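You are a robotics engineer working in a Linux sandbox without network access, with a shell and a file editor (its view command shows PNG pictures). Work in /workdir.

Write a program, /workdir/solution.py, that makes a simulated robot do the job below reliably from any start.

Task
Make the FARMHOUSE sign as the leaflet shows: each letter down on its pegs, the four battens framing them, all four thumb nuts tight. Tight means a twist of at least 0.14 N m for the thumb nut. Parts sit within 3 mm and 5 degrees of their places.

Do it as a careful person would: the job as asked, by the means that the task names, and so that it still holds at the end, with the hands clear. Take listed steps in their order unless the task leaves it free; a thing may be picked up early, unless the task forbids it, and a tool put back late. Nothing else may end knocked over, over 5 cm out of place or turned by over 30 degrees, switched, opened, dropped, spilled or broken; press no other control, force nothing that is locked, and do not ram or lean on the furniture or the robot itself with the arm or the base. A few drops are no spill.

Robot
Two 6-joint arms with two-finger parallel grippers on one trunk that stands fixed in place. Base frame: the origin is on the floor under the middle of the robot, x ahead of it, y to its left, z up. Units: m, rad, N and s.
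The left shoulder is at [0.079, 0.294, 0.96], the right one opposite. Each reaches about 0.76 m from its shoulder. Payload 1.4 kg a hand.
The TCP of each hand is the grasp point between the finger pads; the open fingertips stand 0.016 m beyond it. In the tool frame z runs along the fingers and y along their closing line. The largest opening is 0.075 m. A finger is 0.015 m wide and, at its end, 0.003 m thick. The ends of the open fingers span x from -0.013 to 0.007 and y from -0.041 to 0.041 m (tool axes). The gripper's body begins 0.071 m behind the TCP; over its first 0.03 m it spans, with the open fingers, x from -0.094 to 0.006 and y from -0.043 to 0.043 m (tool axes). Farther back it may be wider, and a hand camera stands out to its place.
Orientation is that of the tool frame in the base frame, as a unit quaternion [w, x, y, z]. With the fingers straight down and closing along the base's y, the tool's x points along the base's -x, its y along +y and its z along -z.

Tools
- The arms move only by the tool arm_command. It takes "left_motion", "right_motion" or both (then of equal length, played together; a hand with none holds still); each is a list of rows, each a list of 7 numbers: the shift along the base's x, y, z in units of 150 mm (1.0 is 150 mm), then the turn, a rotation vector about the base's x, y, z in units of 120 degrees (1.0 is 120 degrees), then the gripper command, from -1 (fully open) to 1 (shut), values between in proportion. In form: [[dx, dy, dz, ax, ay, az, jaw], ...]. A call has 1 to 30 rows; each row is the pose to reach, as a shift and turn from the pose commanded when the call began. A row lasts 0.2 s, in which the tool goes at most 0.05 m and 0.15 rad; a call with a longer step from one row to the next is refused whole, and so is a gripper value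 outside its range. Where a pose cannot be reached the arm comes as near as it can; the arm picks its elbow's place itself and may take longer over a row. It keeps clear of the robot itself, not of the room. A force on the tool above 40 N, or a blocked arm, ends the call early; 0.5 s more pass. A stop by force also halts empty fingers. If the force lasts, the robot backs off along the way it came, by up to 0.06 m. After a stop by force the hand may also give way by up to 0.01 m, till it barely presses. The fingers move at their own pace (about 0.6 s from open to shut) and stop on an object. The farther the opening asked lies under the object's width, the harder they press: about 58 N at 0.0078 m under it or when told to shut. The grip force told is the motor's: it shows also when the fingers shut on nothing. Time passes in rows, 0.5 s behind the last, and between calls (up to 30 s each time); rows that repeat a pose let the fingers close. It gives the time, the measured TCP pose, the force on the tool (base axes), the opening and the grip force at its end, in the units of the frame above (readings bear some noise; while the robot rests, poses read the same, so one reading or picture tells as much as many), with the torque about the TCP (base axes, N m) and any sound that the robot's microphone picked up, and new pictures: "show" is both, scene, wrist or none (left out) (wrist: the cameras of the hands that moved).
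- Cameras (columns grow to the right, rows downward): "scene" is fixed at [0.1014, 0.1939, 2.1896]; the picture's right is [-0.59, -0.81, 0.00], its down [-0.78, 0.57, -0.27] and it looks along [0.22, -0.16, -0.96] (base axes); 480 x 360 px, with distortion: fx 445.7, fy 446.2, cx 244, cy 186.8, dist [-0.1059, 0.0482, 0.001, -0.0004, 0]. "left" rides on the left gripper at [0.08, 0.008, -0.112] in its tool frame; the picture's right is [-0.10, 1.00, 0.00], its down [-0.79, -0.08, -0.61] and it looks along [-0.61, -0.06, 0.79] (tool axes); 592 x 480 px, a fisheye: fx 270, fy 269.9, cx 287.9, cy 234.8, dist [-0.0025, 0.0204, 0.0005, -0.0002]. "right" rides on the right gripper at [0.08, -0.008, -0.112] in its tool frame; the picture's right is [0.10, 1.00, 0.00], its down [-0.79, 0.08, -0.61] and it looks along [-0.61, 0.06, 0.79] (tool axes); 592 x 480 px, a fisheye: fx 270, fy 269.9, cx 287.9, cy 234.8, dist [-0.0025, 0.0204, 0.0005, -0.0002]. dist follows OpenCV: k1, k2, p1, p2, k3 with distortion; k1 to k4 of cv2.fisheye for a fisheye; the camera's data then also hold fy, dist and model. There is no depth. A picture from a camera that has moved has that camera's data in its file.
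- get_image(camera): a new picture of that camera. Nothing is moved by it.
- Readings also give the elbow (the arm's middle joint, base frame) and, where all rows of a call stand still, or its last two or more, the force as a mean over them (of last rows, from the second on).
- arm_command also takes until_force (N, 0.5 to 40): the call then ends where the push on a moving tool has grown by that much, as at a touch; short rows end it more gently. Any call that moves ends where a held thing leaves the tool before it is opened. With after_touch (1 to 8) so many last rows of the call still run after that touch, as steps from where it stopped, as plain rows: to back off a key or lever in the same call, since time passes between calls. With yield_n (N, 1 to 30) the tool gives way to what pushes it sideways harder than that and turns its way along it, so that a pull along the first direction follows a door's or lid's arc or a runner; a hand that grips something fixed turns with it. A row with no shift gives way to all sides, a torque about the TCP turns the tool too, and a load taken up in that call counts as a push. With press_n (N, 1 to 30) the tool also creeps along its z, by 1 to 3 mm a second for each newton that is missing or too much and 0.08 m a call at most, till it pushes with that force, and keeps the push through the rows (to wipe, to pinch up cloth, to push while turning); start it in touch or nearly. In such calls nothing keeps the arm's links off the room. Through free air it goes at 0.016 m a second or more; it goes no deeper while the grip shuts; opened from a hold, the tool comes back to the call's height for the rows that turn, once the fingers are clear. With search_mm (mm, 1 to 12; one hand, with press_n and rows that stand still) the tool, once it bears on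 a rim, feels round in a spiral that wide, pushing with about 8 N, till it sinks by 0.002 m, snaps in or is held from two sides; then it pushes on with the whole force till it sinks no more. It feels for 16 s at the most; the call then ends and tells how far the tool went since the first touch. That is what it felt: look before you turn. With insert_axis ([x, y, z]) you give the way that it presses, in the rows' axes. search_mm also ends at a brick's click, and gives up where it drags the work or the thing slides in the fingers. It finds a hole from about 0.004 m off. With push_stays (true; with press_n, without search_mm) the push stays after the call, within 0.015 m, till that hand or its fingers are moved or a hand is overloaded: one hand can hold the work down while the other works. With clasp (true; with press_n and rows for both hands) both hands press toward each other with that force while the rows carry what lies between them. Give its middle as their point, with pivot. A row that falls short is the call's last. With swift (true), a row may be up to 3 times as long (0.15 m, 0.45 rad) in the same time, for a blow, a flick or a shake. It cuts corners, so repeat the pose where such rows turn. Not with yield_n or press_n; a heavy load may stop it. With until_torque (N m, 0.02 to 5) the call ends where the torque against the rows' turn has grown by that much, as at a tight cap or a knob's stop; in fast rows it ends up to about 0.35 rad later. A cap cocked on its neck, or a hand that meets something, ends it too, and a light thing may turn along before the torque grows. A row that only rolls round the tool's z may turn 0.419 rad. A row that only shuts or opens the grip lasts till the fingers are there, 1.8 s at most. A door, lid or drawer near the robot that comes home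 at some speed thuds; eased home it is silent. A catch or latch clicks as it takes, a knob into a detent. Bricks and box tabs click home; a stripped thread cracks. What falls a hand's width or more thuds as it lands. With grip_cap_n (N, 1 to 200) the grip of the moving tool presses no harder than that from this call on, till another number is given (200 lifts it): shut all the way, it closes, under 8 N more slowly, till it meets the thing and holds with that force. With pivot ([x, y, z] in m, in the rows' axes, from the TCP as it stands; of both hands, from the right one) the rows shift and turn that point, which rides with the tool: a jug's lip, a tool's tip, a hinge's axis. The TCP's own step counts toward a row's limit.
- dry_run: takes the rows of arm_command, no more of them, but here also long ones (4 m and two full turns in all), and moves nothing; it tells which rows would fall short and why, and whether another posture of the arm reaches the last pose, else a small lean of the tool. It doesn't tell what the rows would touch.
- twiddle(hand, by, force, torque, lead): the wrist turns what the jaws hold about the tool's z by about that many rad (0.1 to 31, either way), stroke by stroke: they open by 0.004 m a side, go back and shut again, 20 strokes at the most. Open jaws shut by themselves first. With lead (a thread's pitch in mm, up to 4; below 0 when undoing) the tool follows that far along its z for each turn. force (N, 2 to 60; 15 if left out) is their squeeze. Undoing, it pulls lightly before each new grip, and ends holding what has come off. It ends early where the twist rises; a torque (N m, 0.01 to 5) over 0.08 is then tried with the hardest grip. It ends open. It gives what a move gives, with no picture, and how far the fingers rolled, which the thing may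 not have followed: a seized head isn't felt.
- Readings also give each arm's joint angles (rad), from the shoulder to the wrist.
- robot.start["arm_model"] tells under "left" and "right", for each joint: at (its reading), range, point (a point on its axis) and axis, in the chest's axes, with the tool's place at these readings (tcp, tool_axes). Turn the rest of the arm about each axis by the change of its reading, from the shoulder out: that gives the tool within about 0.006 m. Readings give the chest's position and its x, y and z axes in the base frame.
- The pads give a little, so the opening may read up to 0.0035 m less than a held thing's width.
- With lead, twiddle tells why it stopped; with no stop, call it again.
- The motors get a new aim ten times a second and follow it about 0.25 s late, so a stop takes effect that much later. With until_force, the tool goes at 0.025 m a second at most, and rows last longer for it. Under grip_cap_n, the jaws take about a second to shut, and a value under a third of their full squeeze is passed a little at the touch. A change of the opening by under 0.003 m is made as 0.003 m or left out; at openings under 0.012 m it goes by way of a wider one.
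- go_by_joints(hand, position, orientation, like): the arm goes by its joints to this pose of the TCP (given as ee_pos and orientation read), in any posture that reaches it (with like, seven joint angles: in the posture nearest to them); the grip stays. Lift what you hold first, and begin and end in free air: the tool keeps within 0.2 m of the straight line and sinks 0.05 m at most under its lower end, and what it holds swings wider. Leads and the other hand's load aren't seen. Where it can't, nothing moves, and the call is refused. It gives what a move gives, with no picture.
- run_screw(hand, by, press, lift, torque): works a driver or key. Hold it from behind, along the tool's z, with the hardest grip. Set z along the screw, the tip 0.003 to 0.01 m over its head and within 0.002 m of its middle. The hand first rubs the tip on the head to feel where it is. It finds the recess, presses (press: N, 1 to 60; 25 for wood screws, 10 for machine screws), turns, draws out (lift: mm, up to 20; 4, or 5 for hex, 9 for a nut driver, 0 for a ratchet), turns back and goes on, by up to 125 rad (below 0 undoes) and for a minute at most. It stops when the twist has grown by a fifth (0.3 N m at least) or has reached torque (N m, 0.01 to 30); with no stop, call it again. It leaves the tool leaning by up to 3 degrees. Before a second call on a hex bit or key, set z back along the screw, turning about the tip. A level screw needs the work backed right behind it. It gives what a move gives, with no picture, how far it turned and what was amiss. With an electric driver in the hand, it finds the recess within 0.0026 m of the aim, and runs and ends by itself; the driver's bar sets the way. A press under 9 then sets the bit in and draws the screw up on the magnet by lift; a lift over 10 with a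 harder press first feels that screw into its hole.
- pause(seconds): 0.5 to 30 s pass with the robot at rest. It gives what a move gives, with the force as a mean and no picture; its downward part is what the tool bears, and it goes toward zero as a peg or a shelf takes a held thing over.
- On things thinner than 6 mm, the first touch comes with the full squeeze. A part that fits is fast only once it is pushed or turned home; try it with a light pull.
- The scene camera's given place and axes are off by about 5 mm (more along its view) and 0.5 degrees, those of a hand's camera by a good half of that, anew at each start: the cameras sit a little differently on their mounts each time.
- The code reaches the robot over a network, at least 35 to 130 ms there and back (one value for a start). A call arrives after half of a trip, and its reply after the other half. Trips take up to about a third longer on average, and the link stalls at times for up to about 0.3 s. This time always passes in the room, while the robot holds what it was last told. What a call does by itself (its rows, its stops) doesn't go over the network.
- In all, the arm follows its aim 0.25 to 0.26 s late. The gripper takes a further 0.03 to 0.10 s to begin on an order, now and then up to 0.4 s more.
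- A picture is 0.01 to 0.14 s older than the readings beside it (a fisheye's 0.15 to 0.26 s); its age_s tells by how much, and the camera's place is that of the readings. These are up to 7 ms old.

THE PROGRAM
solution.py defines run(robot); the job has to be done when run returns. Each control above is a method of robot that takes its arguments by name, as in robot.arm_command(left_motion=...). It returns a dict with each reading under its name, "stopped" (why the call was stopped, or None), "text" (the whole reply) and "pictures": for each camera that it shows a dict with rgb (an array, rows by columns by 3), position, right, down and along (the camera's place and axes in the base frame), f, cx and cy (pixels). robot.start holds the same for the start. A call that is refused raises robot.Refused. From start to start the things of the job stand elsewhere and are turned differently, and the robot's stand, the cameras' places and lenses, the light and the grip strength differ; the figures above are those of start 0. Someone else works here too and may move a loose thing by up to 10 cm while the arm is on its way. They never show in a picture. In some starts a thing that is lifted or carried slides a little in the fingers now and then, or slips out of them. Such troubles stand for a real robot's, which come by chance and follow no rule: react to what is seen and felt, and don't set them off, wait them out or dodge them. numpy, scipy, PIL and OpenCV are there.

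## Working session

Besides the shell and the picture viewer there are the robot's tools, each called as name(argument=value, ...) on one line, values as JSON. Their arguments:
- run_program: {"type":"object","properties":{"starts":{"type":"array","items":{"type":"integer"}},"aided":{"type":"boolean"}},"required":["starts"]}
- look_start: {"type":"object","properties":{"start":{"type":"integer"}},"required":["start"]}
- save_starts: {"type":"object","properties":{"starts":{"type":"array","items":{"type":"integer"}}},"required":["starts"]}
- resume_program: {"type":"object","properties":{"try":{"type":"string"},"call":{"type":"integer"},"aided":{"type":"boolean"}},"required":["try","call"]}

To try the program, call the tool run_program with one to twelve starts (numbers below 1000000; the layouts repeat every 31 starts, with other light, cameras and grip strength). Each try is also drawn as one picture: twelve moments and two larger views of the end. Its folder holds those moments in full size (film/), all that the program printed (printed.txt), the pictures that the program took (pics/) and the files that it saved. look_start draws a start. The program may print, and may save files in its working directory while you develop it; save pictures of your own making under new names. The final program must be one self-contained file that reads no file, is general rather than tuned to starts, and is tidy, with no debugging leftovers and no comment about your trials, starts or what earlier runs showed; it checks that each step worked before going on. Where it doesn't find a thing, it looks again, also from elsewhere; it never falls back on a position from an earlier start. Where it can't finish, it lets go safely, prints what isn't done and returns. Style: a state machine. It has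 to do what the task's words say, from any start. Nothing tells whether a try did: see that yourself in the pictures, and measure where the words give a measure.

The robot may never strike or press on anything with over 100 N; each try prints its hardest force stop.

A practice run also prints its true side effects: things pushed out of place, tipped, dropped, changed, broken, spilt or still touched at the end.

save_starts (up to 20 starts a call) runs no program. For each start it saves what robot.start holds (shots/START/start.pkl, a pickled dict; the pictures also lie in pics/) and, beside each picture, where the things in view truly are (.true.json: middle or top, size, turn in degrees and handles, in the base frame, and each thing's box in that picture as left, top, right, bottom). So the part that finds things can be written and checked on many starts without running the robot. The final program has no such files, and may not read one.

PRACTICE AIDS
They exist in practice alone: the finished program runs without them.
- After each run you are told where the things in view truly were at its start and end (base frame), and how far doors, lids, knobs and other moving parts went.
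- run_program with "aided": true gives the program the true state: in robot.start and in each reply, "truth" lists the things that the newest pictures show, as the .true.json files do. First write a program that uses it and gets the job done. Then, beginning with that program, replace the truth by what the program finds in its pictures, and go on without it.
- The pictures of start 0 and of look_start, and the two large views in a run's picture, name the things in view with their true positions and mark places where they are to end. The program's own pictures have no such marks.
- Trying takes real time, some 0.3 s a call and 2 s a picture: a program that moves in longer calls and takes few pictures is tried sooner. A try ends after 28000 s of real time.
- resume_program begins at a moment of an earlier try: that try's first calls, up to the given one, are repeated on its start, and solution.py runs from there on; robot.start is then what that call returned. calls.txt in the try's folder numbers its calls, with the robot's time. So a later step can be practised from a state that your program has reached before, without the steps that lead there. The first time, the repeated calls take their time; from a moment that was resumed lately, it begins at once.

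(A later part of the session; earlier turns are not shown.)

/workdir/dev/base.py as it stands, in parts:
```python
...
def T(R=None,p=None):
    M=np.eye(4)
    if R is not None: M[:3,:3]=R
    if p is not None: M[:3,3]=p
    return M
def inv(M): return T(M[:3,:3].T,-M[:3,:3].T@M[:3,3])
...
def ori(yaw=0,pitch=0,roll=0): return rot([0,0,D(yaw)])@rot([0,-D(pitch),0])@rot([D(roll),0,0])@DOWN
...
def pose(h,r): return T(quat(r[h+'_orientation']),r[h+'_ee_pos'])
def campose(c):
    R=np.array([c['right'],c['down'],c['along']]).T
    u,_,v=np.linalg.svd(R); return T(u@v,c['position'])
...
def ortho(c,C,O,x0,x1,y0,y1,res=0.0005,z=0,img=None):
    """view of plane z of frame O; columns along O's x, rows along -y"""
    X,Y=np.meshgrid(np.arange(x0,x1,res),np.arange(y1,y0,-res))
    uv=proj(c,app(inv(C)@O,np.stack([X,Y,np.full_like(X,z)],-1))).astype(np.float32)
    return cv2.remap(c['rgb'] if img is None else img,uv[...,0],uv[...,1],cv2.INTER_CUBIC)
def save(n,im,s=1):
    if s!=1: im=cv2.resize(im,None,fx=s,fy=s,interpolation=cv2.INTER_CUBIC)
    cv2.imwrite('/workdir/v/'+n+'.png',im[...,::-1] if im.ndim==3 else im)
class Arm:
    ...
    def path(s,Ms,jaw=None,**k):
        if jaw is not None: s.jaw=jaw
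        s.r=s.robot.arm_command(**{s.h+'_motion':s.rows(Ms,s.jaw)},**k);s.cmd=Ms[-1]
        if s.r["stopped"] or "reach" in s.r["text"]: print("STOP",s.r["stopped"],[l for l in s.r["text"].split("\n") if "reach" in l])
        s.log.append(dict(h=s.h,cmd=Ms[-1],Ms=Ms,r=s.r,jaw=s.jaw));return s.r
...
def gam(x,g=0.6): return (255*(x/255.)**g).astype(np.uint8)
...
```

run_program(starts=[10])

```text
start 10: the program ran to its end; ended at 37 s after 57 calls; force stops 0; side effects: none; picture: runs/008_start10/film.png
truly, at the start (base frame, m): short batten middle [0.532, 0.336, 0.739], turned -24.0 degrees; tin f letter middle [0.248, 0.302, 0.745], turned 44.0 degrees; tin a letter middle [0.24, 0.158, 0.746], turned -47.0 degrees; long batten middle [0.524, -0.143, 0.747], turned -90.0 degrees; tin r letter middle [0.377, 0.249, 0.746], turned -80.0 degrees; tin h letter middle [0.211, 0.018, 0.746], turned -159.0 degrees; short batten middle [0.337, -0.556, 0.747], turned 121.0 degrees; tin o letter middle [0.242, -0.299, 0.746], turned -95.0 degrees; tin u letter middle [0.242, -0.465, 0.746], turned -93.0 degrees; long batten middle [0.474, -0.123, 0.747], turned -90.0 degrees; tin s letter middle [0.242, -0.216, 0.746], turned -86.0 degrees; tin e letter middle [0.242, -0.382, 0.746], turned -88.0 degrees; tin m letter middle [0.242, -0.133, 0.746], turned -92.0 degrees; thumb nut middle [0.512, 0.229, 0.747], turned -154.0 degrees; thumb nut middle [0.598, -0.418, 0.739], turned 127.0 degrees; thumb nut middle [0.315, 0.314, 0.739], turned 144.0 degrees
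truly, at the end (base frame, m): short batten middle [0.532, 0.336, 0.739], turned -24.0 degrees; tin f letter middle [0.248, 0.302, 0.745], turned 44.0 degrees; tin a letter middle [0.24, 0.158, 0.746], turned -47.0 degrees; long batten middle [0.524, -0.143, 0.747], turned -90.0 degrees; tin r letter middle [0.377, 0.249, 0.746], turned -80.0 degrees; tin h letter middle [0.211, 0.018, 0.746], turned -159.0 degrees; short batten middle [0.337, -0.556, 0.747], turned 121.0 degrees; tin o letter middle [0.242, -0.299, 0.746], turned -95.0 degrees; tin u letter middle [0.242, -0.465, 0.746], turned -93.0 degrees; long batten middle [0.474, -0.123, 0.747], turned -90.0 degrees; tin s letter middle [0.242, -0.216, 0.746], turned -86.0 degrees; tin e letter middle [0.242, -0.382, 0.746], turned -88.0 degrees; tin m letter middle [0.242, -0.133, 0.746], turned -92.0 degrees; thumb nut middle [0.512, 0.229, 0.747], turned -154.0 degrees; thumb nut middle [0.598, -0.418, 0.739], turned 127.0 degrees; thumb nut middle [0.315, 0.314, 0.739], turned 144.0 degrees
.31] left hand would fall short: row 1 (row 1: the arm would meet the robot's body; short by 0.028 m and 0.192 rad; no clear posture reaches the last pose 
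0.25 -20 [ 0.6   0.6  -0.85] every row is in reach
0.25 0 [ 0.3   0.94 -1.24] every row is in reach
0.25 20 [ 0.04  1.28 -1.67] left hand would fall short: row 1 (row 1: the arm would meet the robot's body; short by 0.033 m and 0.087 rad; no clear posture reaches the last pose 
0.25 40 [ 0.08  1.62 -2.4 ] left hand would fall short: row 1 (row 1: the arm would meet the robot's body; short by 0.055 m and 0.279 rad; no clear posture reaches the last pose 
0.2 -20 [ 0.49  0.83 -0.97] every row is in reach
0.2 0 [ 0.16  1.15 -1.3 ] left hand would fall short: row 1 (row 1: the arm would meet the robot's body; short by 0.007 m and 0.0 rad; no clear posture reaches the last pose fr
0.2 20 [-0.17  1.47 -1.64] left hand would fall short: row 1 (row 1: the arm would meet the robot's body; short by 0.042 m and 0.087 rad; no clear posture reaches the last pose 
0.2 40 [-0.37  1.8  -2.12] left hand would fall short: row 1 (row 1: the arm would meet the robot's body; short by 0.074 m and 0.297 rad; no clear posture reaches the last pose 
0.17 -20 [ 0.43  0.96 -1.04] every row is in reach
0.17 0 [ 0.06  1.26 -1.33] left hand would fall short: row 1 (row 1: the arm would meet the robot's body; short by 0.038 m and 0.0 rad; no clear posture reaches the last pose fr
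0.17 20 [-0.39  1.57 -1.53] left hand would fall short: row 1 (row 1: the arm would meet the robot's body; short by 0.069 m and 0.122 rad; no clear posture reaches the last pose 
0.17 40 [-2.34  1.69 -0.05] left hand would fall short: row 1 (row 1: the arm would meet the robot's body; short by 0.086 m and 0.297 rad; no clear posture reaches the last pose 
0.14 -20 [ 0.36  1.08 -1.1 ] left hand would fall short: row 1 (row 1: the arm would meet the robot's body; short by 0.036 m and 0.052 rad; no clear posture reaches the last pose 
0.14 0 [-0.05  1.38 -1.33] left hand would fall short: row 1 (row 1: the arm would meet the robot's body; short by 0.065 m and 0.0 rad; no clear posture reaches the last pose fr
0.14 20 [-0.79  1.64 -1.21] left hand would fall short: row 1 (row 1: the arm would meet the robot's body; short by 0.096 m and 0.14 rad; no clear posture reaches the last pose f
0.14 40 [-2.63  1.57  0.36] left hand would fall short: row 1 (row 1: the arm would meet the robot's body; short by 0.112 m and 0.349 rad; no clear posture reaches the last pose
```

```bash
cd /workdir; ls; ls dev runs; cat dev/base.py
```

```text
dev
pics
runs
shots
solution.py
start0
v
dev:
__pycache__
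a1.py
a2.py
a3.py
b1.py
b2.py
b3.py
b4.py
b5.py
b6.py
base.py
c1.py
ef.py
glyph.py
kin0.py
mosaic.npy
poses0.pkl
poses1.pkl
poses2.pkl

runs:
002_start1
004_start0
005_start0
005_start3
006_start15
006_start17
006_start2
006_start24
007_start10
007_start14
007_start15
007_start18
007_start24
007_start25
008_start10
import numpy as np, cv2, pickle, json, glob, os, time
from scipy.spatial.transform import Rotation as Rot
np.set_printoptions(precision=4,suppress=True,linewidth=170)
def quat(q): return Rot.from_quat([q[1],q[2],q[3],q[0]]).as_matrix()
def rot(v): return cv2.Rodrigues(np.asarray(v,float))[0]
def logr(R): return Rot.from_matrix(R).as_rotvec()
def T(R=None,p=None):
    M=np.eye(4)
    if R is not None: M[:3,:3]=R
    if p is not None: M[:3,3]=p
    return M
def inv(M): return T(M[:3,:3].T,-M[:3,:3].T@M[:3,3])
def app(M,P): return np.asarray(P)@M[:3,:3].T+M[:3,3]
DOWN=np.diag([-1.,1,-1])
D=np.radians
def ori(yaw=0,pitch=0,roll=0): return rot([0,0,D(yaw)])@rot([0,-D(pitch),0])@rot([D(roll),0,0])@DOWN
AX=np.array([[0,0,1.],[0,1,0],[0,1,0],[0,1,0],[1,0,0],[0,0,1]])
PT=np.array([[0.06,0,0],[0.08,0,0],[0.08,0,0.264],[0.325,0,0.324],[0.325,0,0.25],[0.325,0,0.25]])
TCP0=T(DOWN,[0.281,0,0.0837])
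def base(h): return np.array([0,0.3 if h=='left' else -0.3,0.96])
def fk(h,q,jac=False):
    M=T(None,base(h));ax=[];pt=[]
    for j in range(6):
        ax.append(M[:3,:3]@AX[j]);pt.append(app(M,PT[j]))
        R=rot(AX[j]*q[j]);M=M@T(R,PT[j]-R@PT[j])
    M=M@TCP0
    if jac:
        ax=np.array(ax);return M,np.vstack([np.cross(ax,M[:3,3]-np.array(pt)).T,ax.T])
    return M
def ik(h,M):
    R=M[:3,:3]@DOWN; W=M[:3,3]-base(h)+R@(PT[5]-TCP0[:3,3])
    q1=np.arctan2(W[1],W[0]-0.06); r=np.hypot(W[1],W[0]-0.06)
    Q=rot([0,0,-q1])@R
    phi=np.arctan2(Q[0,2],Q[2,2]); q5=-np.arcsin(Q[1,2]); q6=np.arctan2(Q[1,0],Q[1,1])
    x=r-0.02+0.074*np.sin(phi); z=W[2]+0.074*np.cos(phi)
    a=0.264;b=np.hypot(.245,.06);d=np.hypot(x,z)
    if d>a+b: return None
    q2=np.arctan2(x,z)-np.arccos((a*a+d*d-b*b)/(2*a*d))
    q3=np.pi-np.arccos((a*a+b*b-d*d)/(2*a*b))-np.arctan2(.245,.06)
    return np.array([q1,q2,q3,phi-q2-q3,q5,q6])
def joints(h,r):
    q=np.array(r[h+'_joint angles'])[[0,1,3,4,5,6]]-np.array([0,0,1,1,1,0])*np.pi/2
    return q*(np.array([-1,1,1,1,1,1]) if h=='left' else np.array([1,1,1,1,-1,-1]))
def pose(h,r): return T(quat(r[h+'_orientation']),r[h+'_ee_pos'])
def campose(c):
    R=np.array([c['right'],c['down'],c['along']]).T
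    u,_,v=np.linalg.svd(R); return T(u@v,c['position'])
def proj(c,P):
    P=np.asarray(P,float);k=c['dist']
    if c['model']=='fisheye':
        r=np.hypot(P[...,0],P[...,1])+1e-12;t=np.arctan2(r,P[...,2]);t2=t*t
        s=t*(1+t2*(k[0]+t2*(k[1]+t2*(k[2]+t2*k[3]))))/r
        x,y=P[...,0]*s,P[...,1]*s
    else:
        a,b=P[...,0]/P[...,2],P[...,1]/P[...,2];r2=a*a+b*b;s=1+r2*(k[0]+r2*(k[1]+r2*k[4]))
        x=a*s+2*k[2]*a*b+k[3]*(r2+2*a*a);y=b*s+k[2]*(r2+2*b*b)+2*k[3]*a*b
    return np.stack([x*c['f']+c['cx'],y*c['fy']+c['cy']],-1)
def rays(c,uv):
    uv=np.asarray(uv,float);k=c['dist']
    x=(uv[...,0]-c['cx'])/c['f'];y=(uv[...,1]-c['cy'])/c['fy'];r=np.hypot(x,y)+1e-12;t=r.copy()
    for _ in range(8):
        t2=t*t;t=r/(1+t2*(k[0]+t2*(k[1]+t2*(k[2]+t2*k[3]))))
    return np.stack([x/r*np.sin(t),y/r*np.sin(t),np.cos(t)],-1)
def ortho(c,C,O,x0,x1,y0,y1,res=0.0005,z=0,img=None):
    """view of plane z of frame O; columns along O's x, rows along -y"""
    X,Y=np.meshgrid(np.arange(x0,x1,res),np.arange(y1,y0,-res))
    uv=proj(c,app(inv(C)@O,np.stack([X,Y,np.full_like(X,z)],-1))).astype(np.float32)
    return cv2.remap(c['rgb'] if img is None else img,uv[...,0],uv[...,1],cv2.INTER_CUBIC)
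def save(n,im,s=1):
    if s!=1: im=cv2.resize(im,None,fx=s,fy=s,interpolation=cv2.INTER_CUBIC)
    cv2.imwrite('/workdir/v/'+n+'.png',im[...,::-1] if im.ndim==3 else im)
class Arm:
    def __init__(s,robot,h,log):
        s.robot=robot;s.h=h;s.cmd=pose(h,robot.start);s.jaw=-1;s.log=log;s.r=robot.start
    def rows(s,Ms,jaw):
        return [[float(x) for x in(*((M[:3,3]-s.cmd[:3,3])/0.15),*(logr(M[:3,:3]@s.cmd[:3,:3].T)/D(120)),jaw)] for M in Ms]
    def path(s,Ms,jaw=None,**k):
        if jaw is not None: s.jaw=jaw
        s.r=s.robot.arm_command(**{s.h+'_motion':s.rows(Ms,s.jaw)},**k);s.cmd=Ms[-1]
        if s.r["stopped"] or "reach" in s.r["text"]: print("STOP",s.r["stopped"],[l for l in s.r["text"].split("\n") if "reach" in l])
        s.log.append(dict(h=s.h,cmd=Ms[-1],Ms=Ms,r=s.r,jaw=s.jaw));return s.r
    def go(s,M,jaw=None,hold=0,**k):
        if ik(s.h,M) is None: print('no ik',M[:3,3]);return
        dp=M[:3,3]-s.cmd[:3,3];rv=logr(M[:3,:3]@s.cmd[:3,:3].T)
        n=int(max(1,np.ceil(np.linalg.norm(dp)/0.04),np.ceil(np.linalg.norm(rv)/0.14)))
        Ms=[T(rot(rv*i/n)@s.cmd[:3,:3],s.cmd[:3,3]+dp*i/n) for i in range(1,n+1)]
        return s.path(Ms+[M]*hold,jaw,**k)
def truth(st):
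    th={}
    for c in ['scene','left','right']:
        for t in json.load(open(f'/workdir/shots/{st%31}/pics/000_{c}.true.json'))['things']: th[(t['name'],tuple(t['centre']))]=t
    return list(th.values())
def gam(x,g=0.6): return (255*(x/255.)**g).astype(np.uint8)
def loadpic(f):
    c=json.load(open(f[:-4]+'.json'))
    for k in('position','right','down','along','dist'): c[k]=np.array(c[k])
    c['rgb']=cv2.imread(f)[...,::-1].copy();c['file']=f;return c
```

```bash
cd /workdir; cat dev/ef.py; cat dev/glyph.py; cat dev/b6.py
```

```text
from base import *
def samples(poly,step=0.002,margin=0.001,closed=True):
    P=[];Tn=[];I=[];poly=np.asarray(poly,float)
    for i in range(len(poly)-(0 if closed else 1)):
        a,b=poly[i],poly[(i+1)%len(poly)];L=np.linalg.norm(b-a);m=min(margin,L/2)
        n=max(1,int(round((L-2*m)/step)))
        for s in (m+(np.arange(n)+.5)*(L-2*m)/n)/L: P.append(a+s*(b-a));Tn.append((b-a)/L);I.append((i,s))
    return np.array(P),np.array(Tn),np.array(I)
def z3(P,z=0): return np.c_[P,np.full(len(P),z)]
def grab(img,uv):
    uv=uv.astype(np.float32);sh=uv.shape[:-1];uv=uv.reshape(sh[0],-1,2)
    o=cv2.remap(img,uv[...,0],uv[...,1],cv2.INTER_CUBIC);return o.reshape(sh+img.shape[2:])
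def valid(c,uv):
    return (uv[...,0]>3)&(uv[...,0]<588)&(uv[...,1]>3)&(uv[...,1]<476)&(np.hypot(uv[...,0]-c['cx'],uv[...,1]-c['cy'])<300)
def search(c,F,X,P,Tn,rng,thr):
    """edge where F rises toward the right of the tangent (outward for a CCW outline)"""
    Q=app(X,P);u=proj(c,Q);t=proj(c,Q+1e-4*Tn@X[:3,:3].T)-u;t/=np.linalg.norm(t,axis=1)[:,None]+1e-12
    n=np.c_[-t[:,1],t[:,0]]
    s=np.arange(-rng-1.5,rng+1.51,0.5)
    g=sum(grab(F,u[:,None]+s[None,:,None]*n[:,None]+k*t[:,None]) for k in(-1,0,1))/3
    d=g[:,4:]-g[:,:-4];s=s[2:-2]
    sc=d*np.exp(-0.5*(s/(rng*1.0))**2);k=np.clip(sc.argmax(1),1,len(s)-2);i=np.arange(len(k))
    for _ in range(2):
        k=np.clip(k+np.where(d[i,k+1]>d[i,k],1,np.where(d[i,k-1]>d[i,k],-1,0)),1,len(s)-2)
    a,b,e=d[i,k-1],d[i,k],d[i,k+1];ok=(b>=a)&(b>=e)&(b>thr)&valid(c,u)
    off=s[k]+0.25*(a-e)/np.minimum(a-2*b+e,-1e-9)
    return u+np.where(ok,off,0)[:,None]*n,n,ok,b
def jac(c,X,P,n):
    Q=app(X,P);u=proj(c,Q);G=np.stack([((proj(c,Q+1e-5*e)-u)*n).sum(1)/1e-5 for e in np.eye(3)],1)@X[:3,:3]
    return u,np.c_[G,np.cross(P,G)]
def step(X,d): return X@T(rot(d[3:]),d[:3])
def fit(c,F,X,P,Tn,ranges,thr=0.05):
    for rng in ranges:
        m,n,ok,b=search(c,F,X,P,Tn,rng,thr)
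        for it in range(4):
            u,J=jac(c,X,P,n);r=((m-u)*n).sum(1);sg=max(0.35,rng*0.3*0.7**it)
            w=ok/(1+(r/sg)**2)**1.5
            H=J.T@(J*w[:,None])+np.diag([1e3]*3+[10]*3);X=step(X,np.linalg.solve(H,J.T@(w*r)))
    return X,r,ok
def rect(w,h): return np.array([[-w,-h],[w,-h],[w,h],[-w,h]])/2
from ef import *
def arc(x,y,r,a0,a1,n): 
    a=np.radians(np.linspace(a0,a1,n+1));return list(zip(x+r*np.cos(a),y+r*np.sin(a)))
def twice(p): return p+[(-x,-y) for x,y in p]
SH=[(21.3,17)]+arc(5,11.2,17.9,40,90,3)+arc(-5,11.2,17.9,90,270,10)+arc(5,-11.4,5,90,-90,4)+[(-5,-16.4),(-8.5,-15),(-10.2,-12.2)]
G={'F':[[(-21.5,-29),(-8.5,-29),(-8.5,-8),(14.5,-8),(14.5,4),(-8.5,4),(-8.5,16),(21.5,16),(21.5,29),(-21.5,29)]],
'A':[[(-24,-29),(-10,-29),(-7.25,-18),(7.25,-18),(10,-29),(24,-29),(8,29),(-8,29)],[(4.5,-7),(-4.5,-7),(0,11)]],
'R':[[(-23,-29),(-10,-29),(-10,-8),(-4,-8),(8,-29),(23,-29),(10.4,-7.1)]+arc(7,6,14,-60,0,2)+arc(7,15,14,0,90,3)+[(-23,29)],[(7,4),(-10,4),(-10,17),(7,17)]],
'M':[[(-25,-29),(-12.5,-29),(-12.5,4),(-4,-19),(4,-19),(12.5,4),(12.5,-29),(25,-29),(25,29),(10,29),(0,0),(-10,29),(-25,29)]],
'H':[twice([(-23,-29),(-10,-29),(-10,-6),(10,-6),(10,-29),(23,-29)])],
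'O':[twice(arc(-5,-11,18,180,270,3)+arc(5,-11,18,270,360,3)),twice(arc(5,-11,5,360,270,2)+arc(-5,-11,5,270,180,2))],
'U':[arc(-5,-11,18,180,270,3)+arc(5,-11,18,270,360,3)+[(23,29),(10,29)]+arc(5,-11,5,360,270,2)+arc(-5,-11,5,270,180,2)+[(-10,29),(-23,29)]],
'S':[twice(SH)],
'E':[[(-21.5,-29),(21.5,-29),(21.5,-16),(-8.5,-16),(-8.5,-6),(14.5,-6),(14.5,6),(-8.5,6),(-8.5,16),(21.5,16),(21.5,29),(-21.5,29)]]}
HOLES={'F':[(-15,-21),(13,22.5)],'A':[(-14.8,-21),(0,21)],'R':[(11,-21),(-16.5,21)],'M':[(-18.5,-21),(18.5,21)],'H':[(-16.5,-21),(16.5,21)],'O':[(0,-22.5),(0,22.5)],'U':[(0,-22.5),(-16.5,21)],'S':[(0,-22.5),(0,22.5)],'E':[(14,-22.5),(14,22.5)]}
WORD='FARMHOUSE'
from glyph import *
from scipy.optimize import least_squares
res=pickle.load(open('poses2.pkl','rb'))
def mount(h):
    s=1 if h=='left' else -1
    R=np.array([[-.1*s,.995,0],[-.787,-.079*s,-.612],[-.609,-.061*s,.791]]).T;u,_,v=np.linalg.svd(R);return T(u@v,[.08,.008*s,-.1113])
DB=np.array([7,30,20,25,21,18])*1e-3
def grav(h,q):
    # torque of unit masses at the wrist and the hand about each joint
    M,J=fk(h,q,True);p=app(M,[-0.044,0,-0.1]);Jp=J[:3]+np.cross(J[3:].T,p-M[:3,3]).T
    return -Jp[2]
for d,R in res.items():
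    if d<'006': continue
    for o in R:
        o['qr']=ik(o['h'],o['C']@inv(mount(o['h'])));o['e']=ik(o['h'],o['cmd'])-o['qr'];o['g']=grav(o['h'],o['qr'])
runs=[d for d in res if d>'006']
def model(x,mode):
    out=[];pri=[];sh=x[:12]
    for n,d in enumerate(runs):
        y=x[12+n*28:12+n*28+28];B=T(rot([0,0,-np.pi/2+y[3]]),y[:3])
        for o in res[d]:
            z=y[4:16] if o['h']=='left' else y[16:28]
            q=o['qr']+z[:6]-sh[:6]*np.tanh(2*o['e']/DB)*(mode>0)+sh[6:]*o['g']*(mode>1)
            C=fk(o['h'],q)@mount(o['h'])@T(rot(z[9:12]),z[6:9]);Cm=B@inv(o['X'])
            tp=inv(mount(o['h']))[:3,3]
            out.append(np.r_[app(C,tp)-app(Cm,tp),logr(C[:3,:3]@Cm[:3,:3].T)])
        for z in (y[4:16],y[16:28]): pri.append(z/np.r_[[.04]*6,[.002]*3,[.003]*3])
        pri.append([(y[2]-0.748)/0.01])
    return np.array(out),np.concatenate(pri+[sh/0.1])
x0=np.zeros(12+28*len(runs))
for n,d in enumerate(runs): x0[12+n*28:15+n*28]=(res[d][0]['C']@res[d][0]['X'])[:3,3]
from scipy.sparse import lil_matrix
for mode in (0,2):
    f=lambda x:(lambda a,b:np.r_[(a/np.r_[[.001]*3,[.003]*3]).ravel(),b])(*model(x,mode))
    x=x0.copy()
    for it in range(3):
        r0=f(x);J=np.zeros((len(r0),len(x)))
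        for k in range(len(x)):
            e=x.copy();e[k]+=1e-6;J[:,k]=(f(e)-r0)/1e-6
        x-=np.linalg.lstsq(J,r0,rcond=None)[0]
    a,_=model(x,mode);print(mode,'rms',a.std(0)*1000,'max',abs(a).max(0)*1000,'shared',x[:12]*1000)
for n,d in enumerate(runs):
    y=x[12+n*28:12+n*28+28];print(d,y[:3],np.degrees(y[3]).round(2));print(' ',(y[4:16]*1000).round(1));print(' ',(y[16:28]*1000).round(1))
```

```bash
cd /workdir; cat solution.py; cat runs/008_start10/printed.txt; ls runs/008_start10/pics; cat runs/008_start10/calls.txt | head -60
```

```text
import sys; sys.path.insert(0,'/workdir/dev')
from base import *
def run(robot):
    log=[];A={h:Arm(robot,h,log) for h in('left','right')}
    def gj(h,M):
        q=Rot.from_matrix(M[:3,:3]).as_quat();t=time.time()
        try: r=robot.go_by_joints(hand=h,position=[float(x) for x in M[:3,3]],orientation=[float(q[i]) for i in(3,0,1,2)])
        except robot.Refused as e: print('refused',e);return
        A[h].cmd=M;print(h,r['t'],round(time.time()-t,1),((ik(h,M)-joints(h,r))*1000).round())
    def shot(h,tag):
        robot.pause(seconds=0.5);r=robot.get_image(camera=h);log.append(dict(tag=tag,h=h,r=r,last=robot.pause(seconds=0.5)))
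    try:
        gj('right',T(ori(0,0),[0.42,-0.08,0.83]))
        gj('left',T(ori(-90,25),[0.40,0.13,0.85]))
        shot('left','side');print(log[-1]['r'].keys())
        A['right'].go(A['right'].cmd,jaw=1,hold=4);shot('left','side shut')
        gj('right',T(ori(90,0),[0.42,-0.06,0.83]));shot('left','back shut');shot('right','x')
        A['right'].go(A['right'].cmd,jaw=-0.3,hold=4);shot('left','back')
        gj('right',T(ori(-75,0),[0.42,-0.13,0.83]));shot('left','front')
        gj('right',T(ori(0,45),[0.52,-0.08,0.83]));shot('left','pitched')
        gj('left',T(ori(-90,40),[0.43,0.10,0.85]));shot('left','pitched2')
        gj('right',T(ori(0,0),[0.42,-0.06,0.81]));shot('left','side2')
        gj('left',T(ori(0,0),[0.35,0.3,0.85]))
        for x in (0.3,0.25,0.2,0.17,0.14):
          for p in (-20,0,20,40):
            M=T(ori(0,p),[x,0.3,0.76]);q=ik('left',M)
            d=robot.dry_run(left_motion=A['left'].rows([M],-1));print(x,p,q[1:4].round(2),d['text'][:150])
    finally:
        pickle.dump([l for l in log if 'tag' in l],open('log.pkl','wb'))
right 1.2 1.2 [  9.  11. -26. -21. -18. -23.]
left 2.7 1.6 [  3.  17.  18. -42. -37. -82.]
dict_keys(['stopped', 'text', 'taken', 'pictures'])
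right 10.5 1.2 [ -2.  -1.   6. -18. -14.  84.]
right 21.1 1.7 [ -1. -32.   8. -22. -11. -76.]
right 24.6 1.7 [  0.   5.  20. -63. -41.  83.]
left 27.8 0.7 [  3.  16. -25. -40. -52. -17.]
right 31.2 0.9 [  0.  28. -30.  83.  40. -26.]
left 34.7 1.1 [ -2. -24.  16.  29.  47.  82.]
0.3 -20 [ 0.72  0.35 -0.73] every row is in reach
0.3 0 [ 0.43  0.72 -1.15] every row is in reach
0.3 20 [ 0.2   1.08 -1.63] left hand would fall short: row 1 (row 1: the arm would meet the robot's body; short by 0.005 m and 0.017 rad; no clear posture reaches the last pose 
0.3 40 [ 0.19  1.42 -2.31] left hand would fall short: row 1 (row 1: the arm would meet the robot's body; short by 0.028 m and 0.192 rad; no clear posture reaches the last pose 
0.25 -20 [ 0.6   0.6  -0.85] every row is in reach
0.25 0 [ 0.3   0.94 -1.24] every row is in reach
0.25 20 [ 0.04  1.28 -1.67] left hand would fall short: row 1 (row 1: the arm would meet the robot's body; short by 0.033 m and 0.087 rad; no clear posture reaches the last pose 
0.25 40 [ 0.08  1.62 -2.4 ] left hand would fall short: row 1 (row 1: the arm would meet the robot's body; short by 0.055 m and 0.279 rad; no clear posture reaches the last pose 
0.2 -20 [ 0.49  0.83 -0.97] every row is in reach
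0.2 0 [ 0.16  1.15 -1.3 ] left hand would fall short: row 1 (row 1: the arm would meet the robot's body; short by 0.007 m and 0.0 rad; no clear posture reaches the last pose fr
0.2 20 [-0.17  1.47 -1.64] left hand would fall short: row 1 (row 1: the arm would meet the robot's body; short by 0.042 m and 0.087 rad; no clear posture reaches the last pose 
0.2 40 [-0.37  1.8  -2.12] left hand would fall short: row 1 (row 1: the arm would meet the robot's body; short by 0.074 m and 0.297 rad; no clear posture reaches the last pose 
0.17 -20 [ 0.43  0.96 -1.04] every row is in reach
0.17 0 [ 0.06  1.26 -1.33] left hand would fall short: row 1 (row 1: the arm would meet the robot's body; short by 0.038 m and 0.0 rad; no clear posture reaches the last pose fr
0.17 20 [-0.39  1.57 -1.53] left hand would fall short: row 1 (row 1: the arm would meet the robot's body; short by 0.069 m and 0.122 rad; no clear posture reaches the last pose 
0.17 40 [-2.34  1.69 -0.05] left hand would fall short: row 1 (row 1: the arm would meet the robot's body; short by 0.086 m and 0.297 rad; no clear posture reaches the last pose 
0.14 -20 [ 0.36  1.08 -1.1 ] left hand would fall short: row 1 (row 1: the arm would meet the robot's body; short by 0.036 m and 0.052 rad; no clear posture reaches the last pose 
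0.14 0 [-0.05  1.38 -1.33] left hand would fall short: row 1 (row 1: the arm would meet the robot's body; short by 0.065 m and 0.0 rad; no clear posture reaches the last pose fr
0.14 20 [-0.79  1.64 -1.21] left hand would fall short: row 1 (row 1: the arm would meet the robot's body; short by 0.096 m and 0.14 rad; no clear posture reaches the last pose f
0.14 40 [-2.63  1.57  0.36] left hand would fall short: row 1 (row 1: the arm would meet the robot's body; short by 0.112 m and 0.349 rad; no clear posture reaches the last pose 
000_left.json
000_left.png
000_right.json
000_right.png
000_scene.json
000_scene.png
004_left.json
004_left.png
009_left.json
009_left.png
013_left.json
013_left.png
017_right.json
017_right.png
022_left.json
022_left.png
026_left.json
026_left.png
031_left.json
031_left.png
036_left.json
036_left.png
040_left.json
040_left.png
1 1.2 s go_by_joints
2 2.7 s go_by_joints
3 3.8 s pause
4 3.9 s get_image
5 5.0 s pause
6 7.0 s arm_command
7 8.1 s pause
8 8.2 s get_image
9 9.2 s pause
10 10.5 s go_by_joints
11 11.6 s pause
12 11.7 s get_image
13 12.8 s pause
14 13.9 s pause
15 14.0 s get_image
16 15.1 s pause
17 17.1 s arm_command
18 18.2 s pause
19 18.3 s get_image
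20 19.4 s pause
21 21.1 s go_by_joints
22 22.2 s pause
23 22.3 s get_image
24 23.4 s pause
25 24.6 s go_by_joints
26 25.7 s pause
27 25.8 s get_image
28 26.9 s pause
29 27.8 s go_by_joints
30 28.9 s pause
31 29.0 s get_image
32 30.1 s pause
33 31.2 s go_by_joints
34 32.3 s pause
35 32.4 s get_image
36 33.5 s pause
37 34.7 s go_by_joints
38 34.8 s dry_run
39 34.9 s dry_run
40 35.0 s dry_run
41 35.1 s dry_run
42 35.2 s dry_run
43 35.3 s dry_run
44 35.4 s dry_run
45 35.4 s dry_run
46 35.5 s dry_run
47 35.6 s dry_run
48 35.7 s dry_run
49 35.8 s dry_run
50 35.9 s dry_run
51 36.0 s dry_run
52 36.1 s dry_run
53 36.2 s dry_run
54 36.3 s dry_run
55 36.4 s dry_run
56 36.5 s dry_run
57 36.6 s dry_run
```

```bash
cd /workdir; python -c "
import cv2,numpy as np,glob
fs=sorted(glob.glob('runs/008_start10/pics/0[0-9][0-9]_left.png'))[1:]
ims=[cv2.imread(f) for f in fs]
cv2.imwrite('v/h1.png',np.vstack([np.hstack(ims[:2]),np.hstack(ims[2:4])]))
cv2.imwrite('v/h2.png',np.vstack([np.hstack(ims[4:6]),np.hstack(ims[6:8])]))
"; ls start0/pics; ls pics | head
```

```text
000_left.json
000_left.png
000_right.json
000_right.png
000_scene.json
000_scene.png
```

View /workdir/v/h1.png

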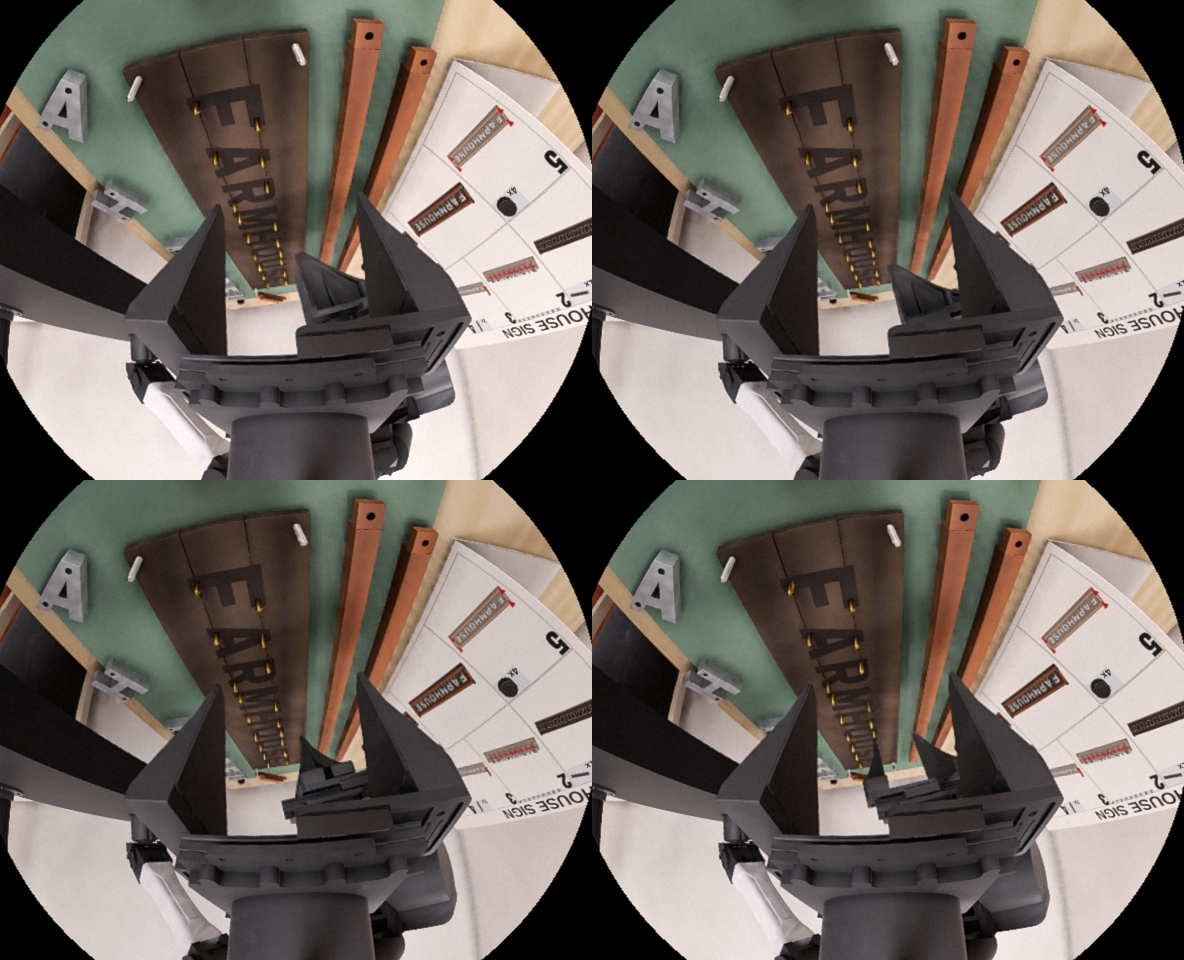

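View /workdir/v/h2.png

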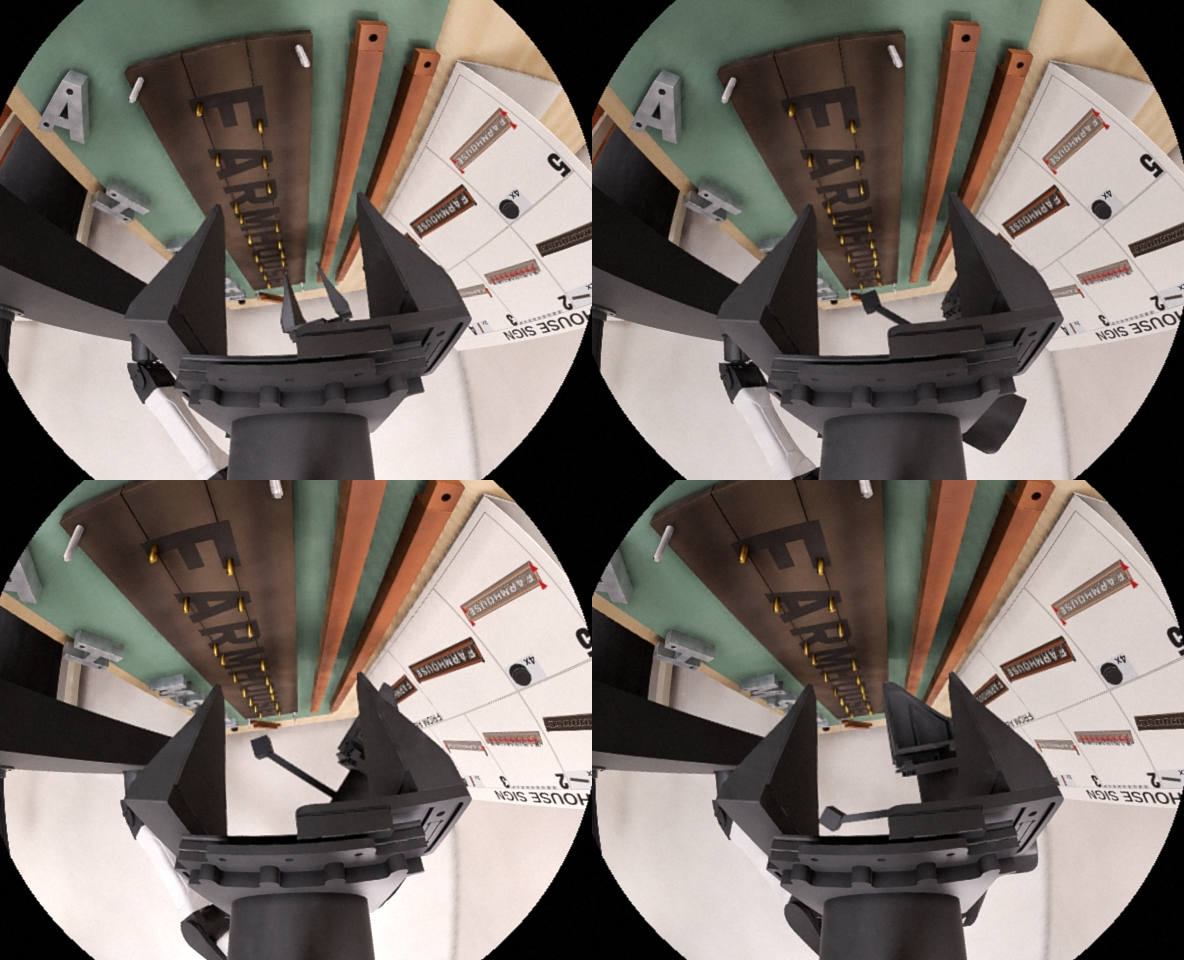

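```bash
cd /workdir/dev; cat > h1.py <<'E'
from base import *
log=pickle.load(open('../runs/008_start10/log.pkl','rb'))
out=[]
for l in log:
    if l['h']!='left': continue
    c=l['r']['pictures']['left'];C=campose(c);M=pose('right',l['last']);print(l['tag'],l['last']['right_opening'],(inv(M)@C)[:3,3])
    cam=(inv(M)@C)[:3,3]
    if abs(cam[1])>abs(cam[0]): O=M@T(np.array([[1,0,0],[0,0,1],[0,-1,0.]]),[0,np.sign(cam[1])*l['last']['right_opening']/2,0])
    else: O=M@T(np.array([[0,0,-1],[1,0,0],[0,-1,0.]]),[-0.003,0,0])
    im=gam(ortho(c,C,O,-0.11,0.11,-0.04,0.14,0.0005),0.5)
    for x in range(-100,101,20): cv2.line(im,(int((x+110)*2),0),(int((x+110)*2),8),(255,0,0))
    for y in range(-40,141,20): cv2.line(im,(0,int((140-y)*2)),(8,int((140-y)*2)),(255,0,0))
    cv2.circle(im,(220,280),2,(255,0,0),-1);cv2.putText(im,l['tag'],(10,30),0,0.6,(0,0,255),2)
    out.append(im)
out.append(out[0]*0)
save('h3',np.vstack([np.hstack(out[i:i+3]) for i in (0,3,6)]))
E
python h1.py
```

```text
side 0.075 [ 0.0056  0.335  -0.096 ]
side shut 0.0 [ 0.006   0.3342 -0.0953]
back shut 0.0 [-0.3094  0.0141 -0.0949]
back 0.0484 [-0.309   0.0146 -0.0939]
front 0.0484 [ 0.3685  0.0919 -0.1048]
pitched 0.0484 [ 0.0221  0.3277 -0.1387]
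pitched2 0.0484 [ 0.0348  0.3131 -0.0962]
side2 0.0484 [-0.01    0.2987 -0.0715]
```

View /workdir/v/h3.png

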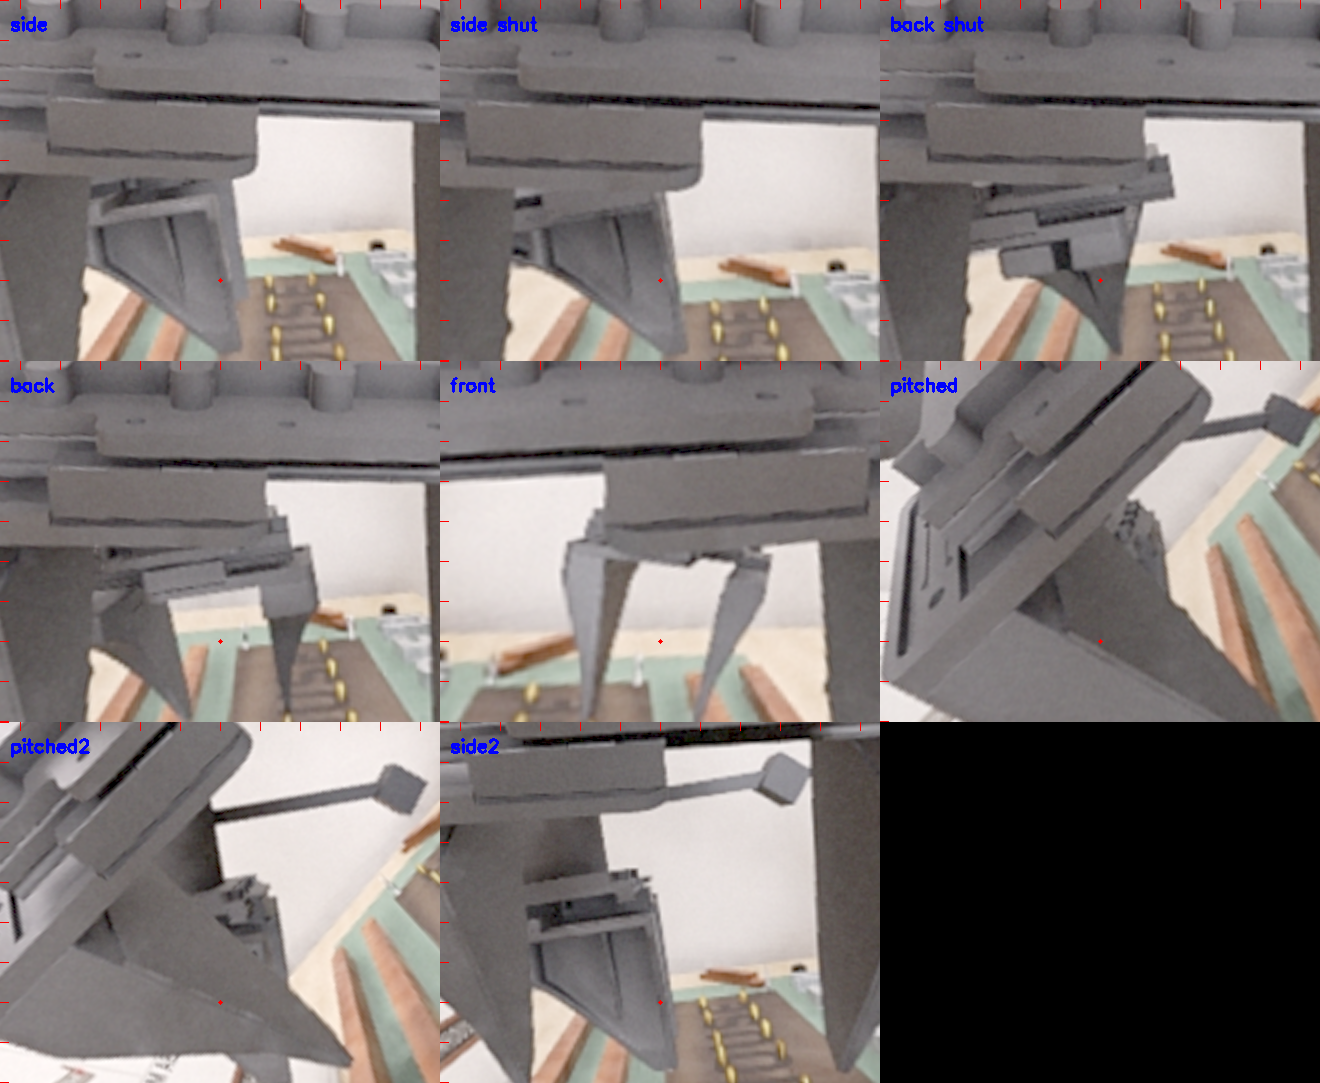

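```bash
cd /workdir; cat > solution.py <<'E'
import sys; sys.path.insert(0,'/workdir/dev')
from base import *
def run(robot):
    log=[];A={h:Arm(robot,h,log) for h in('left','right')}
    def gj(h,M):
        q=Rot.from_matrix(M[:3,:3]).as_quat()
        r=robot.go_by_joints(hand=h,position=[float(x) for x in M[:3,3]],orientation=[float(q[i]) for i in(3,0,1,2)])
        A[h].cmd=M
    try:
        gj('right',T(ori(-30,25),[0.50,-0.45,0.88]))
        gj('left',T(ori(30,25),[0.50,0.45,0.88]))
        for j in (-1,-0.5,0,0.5,1):
            r=robot.arm_command(left_motion=[[0]*6+[j]]*4,right_motion=[[0]*6+[j]]*4,show='wrist')
            log.append(dict(tag=j,r=r));print(r['t'],r['left_opening'],r['right_opening'],r['left_grasp_force'])
    finally:
        pickle.dump([l for l in log if 'tag' in l],open('log.pkl','wb'))
E
```

```text
(no output)
```

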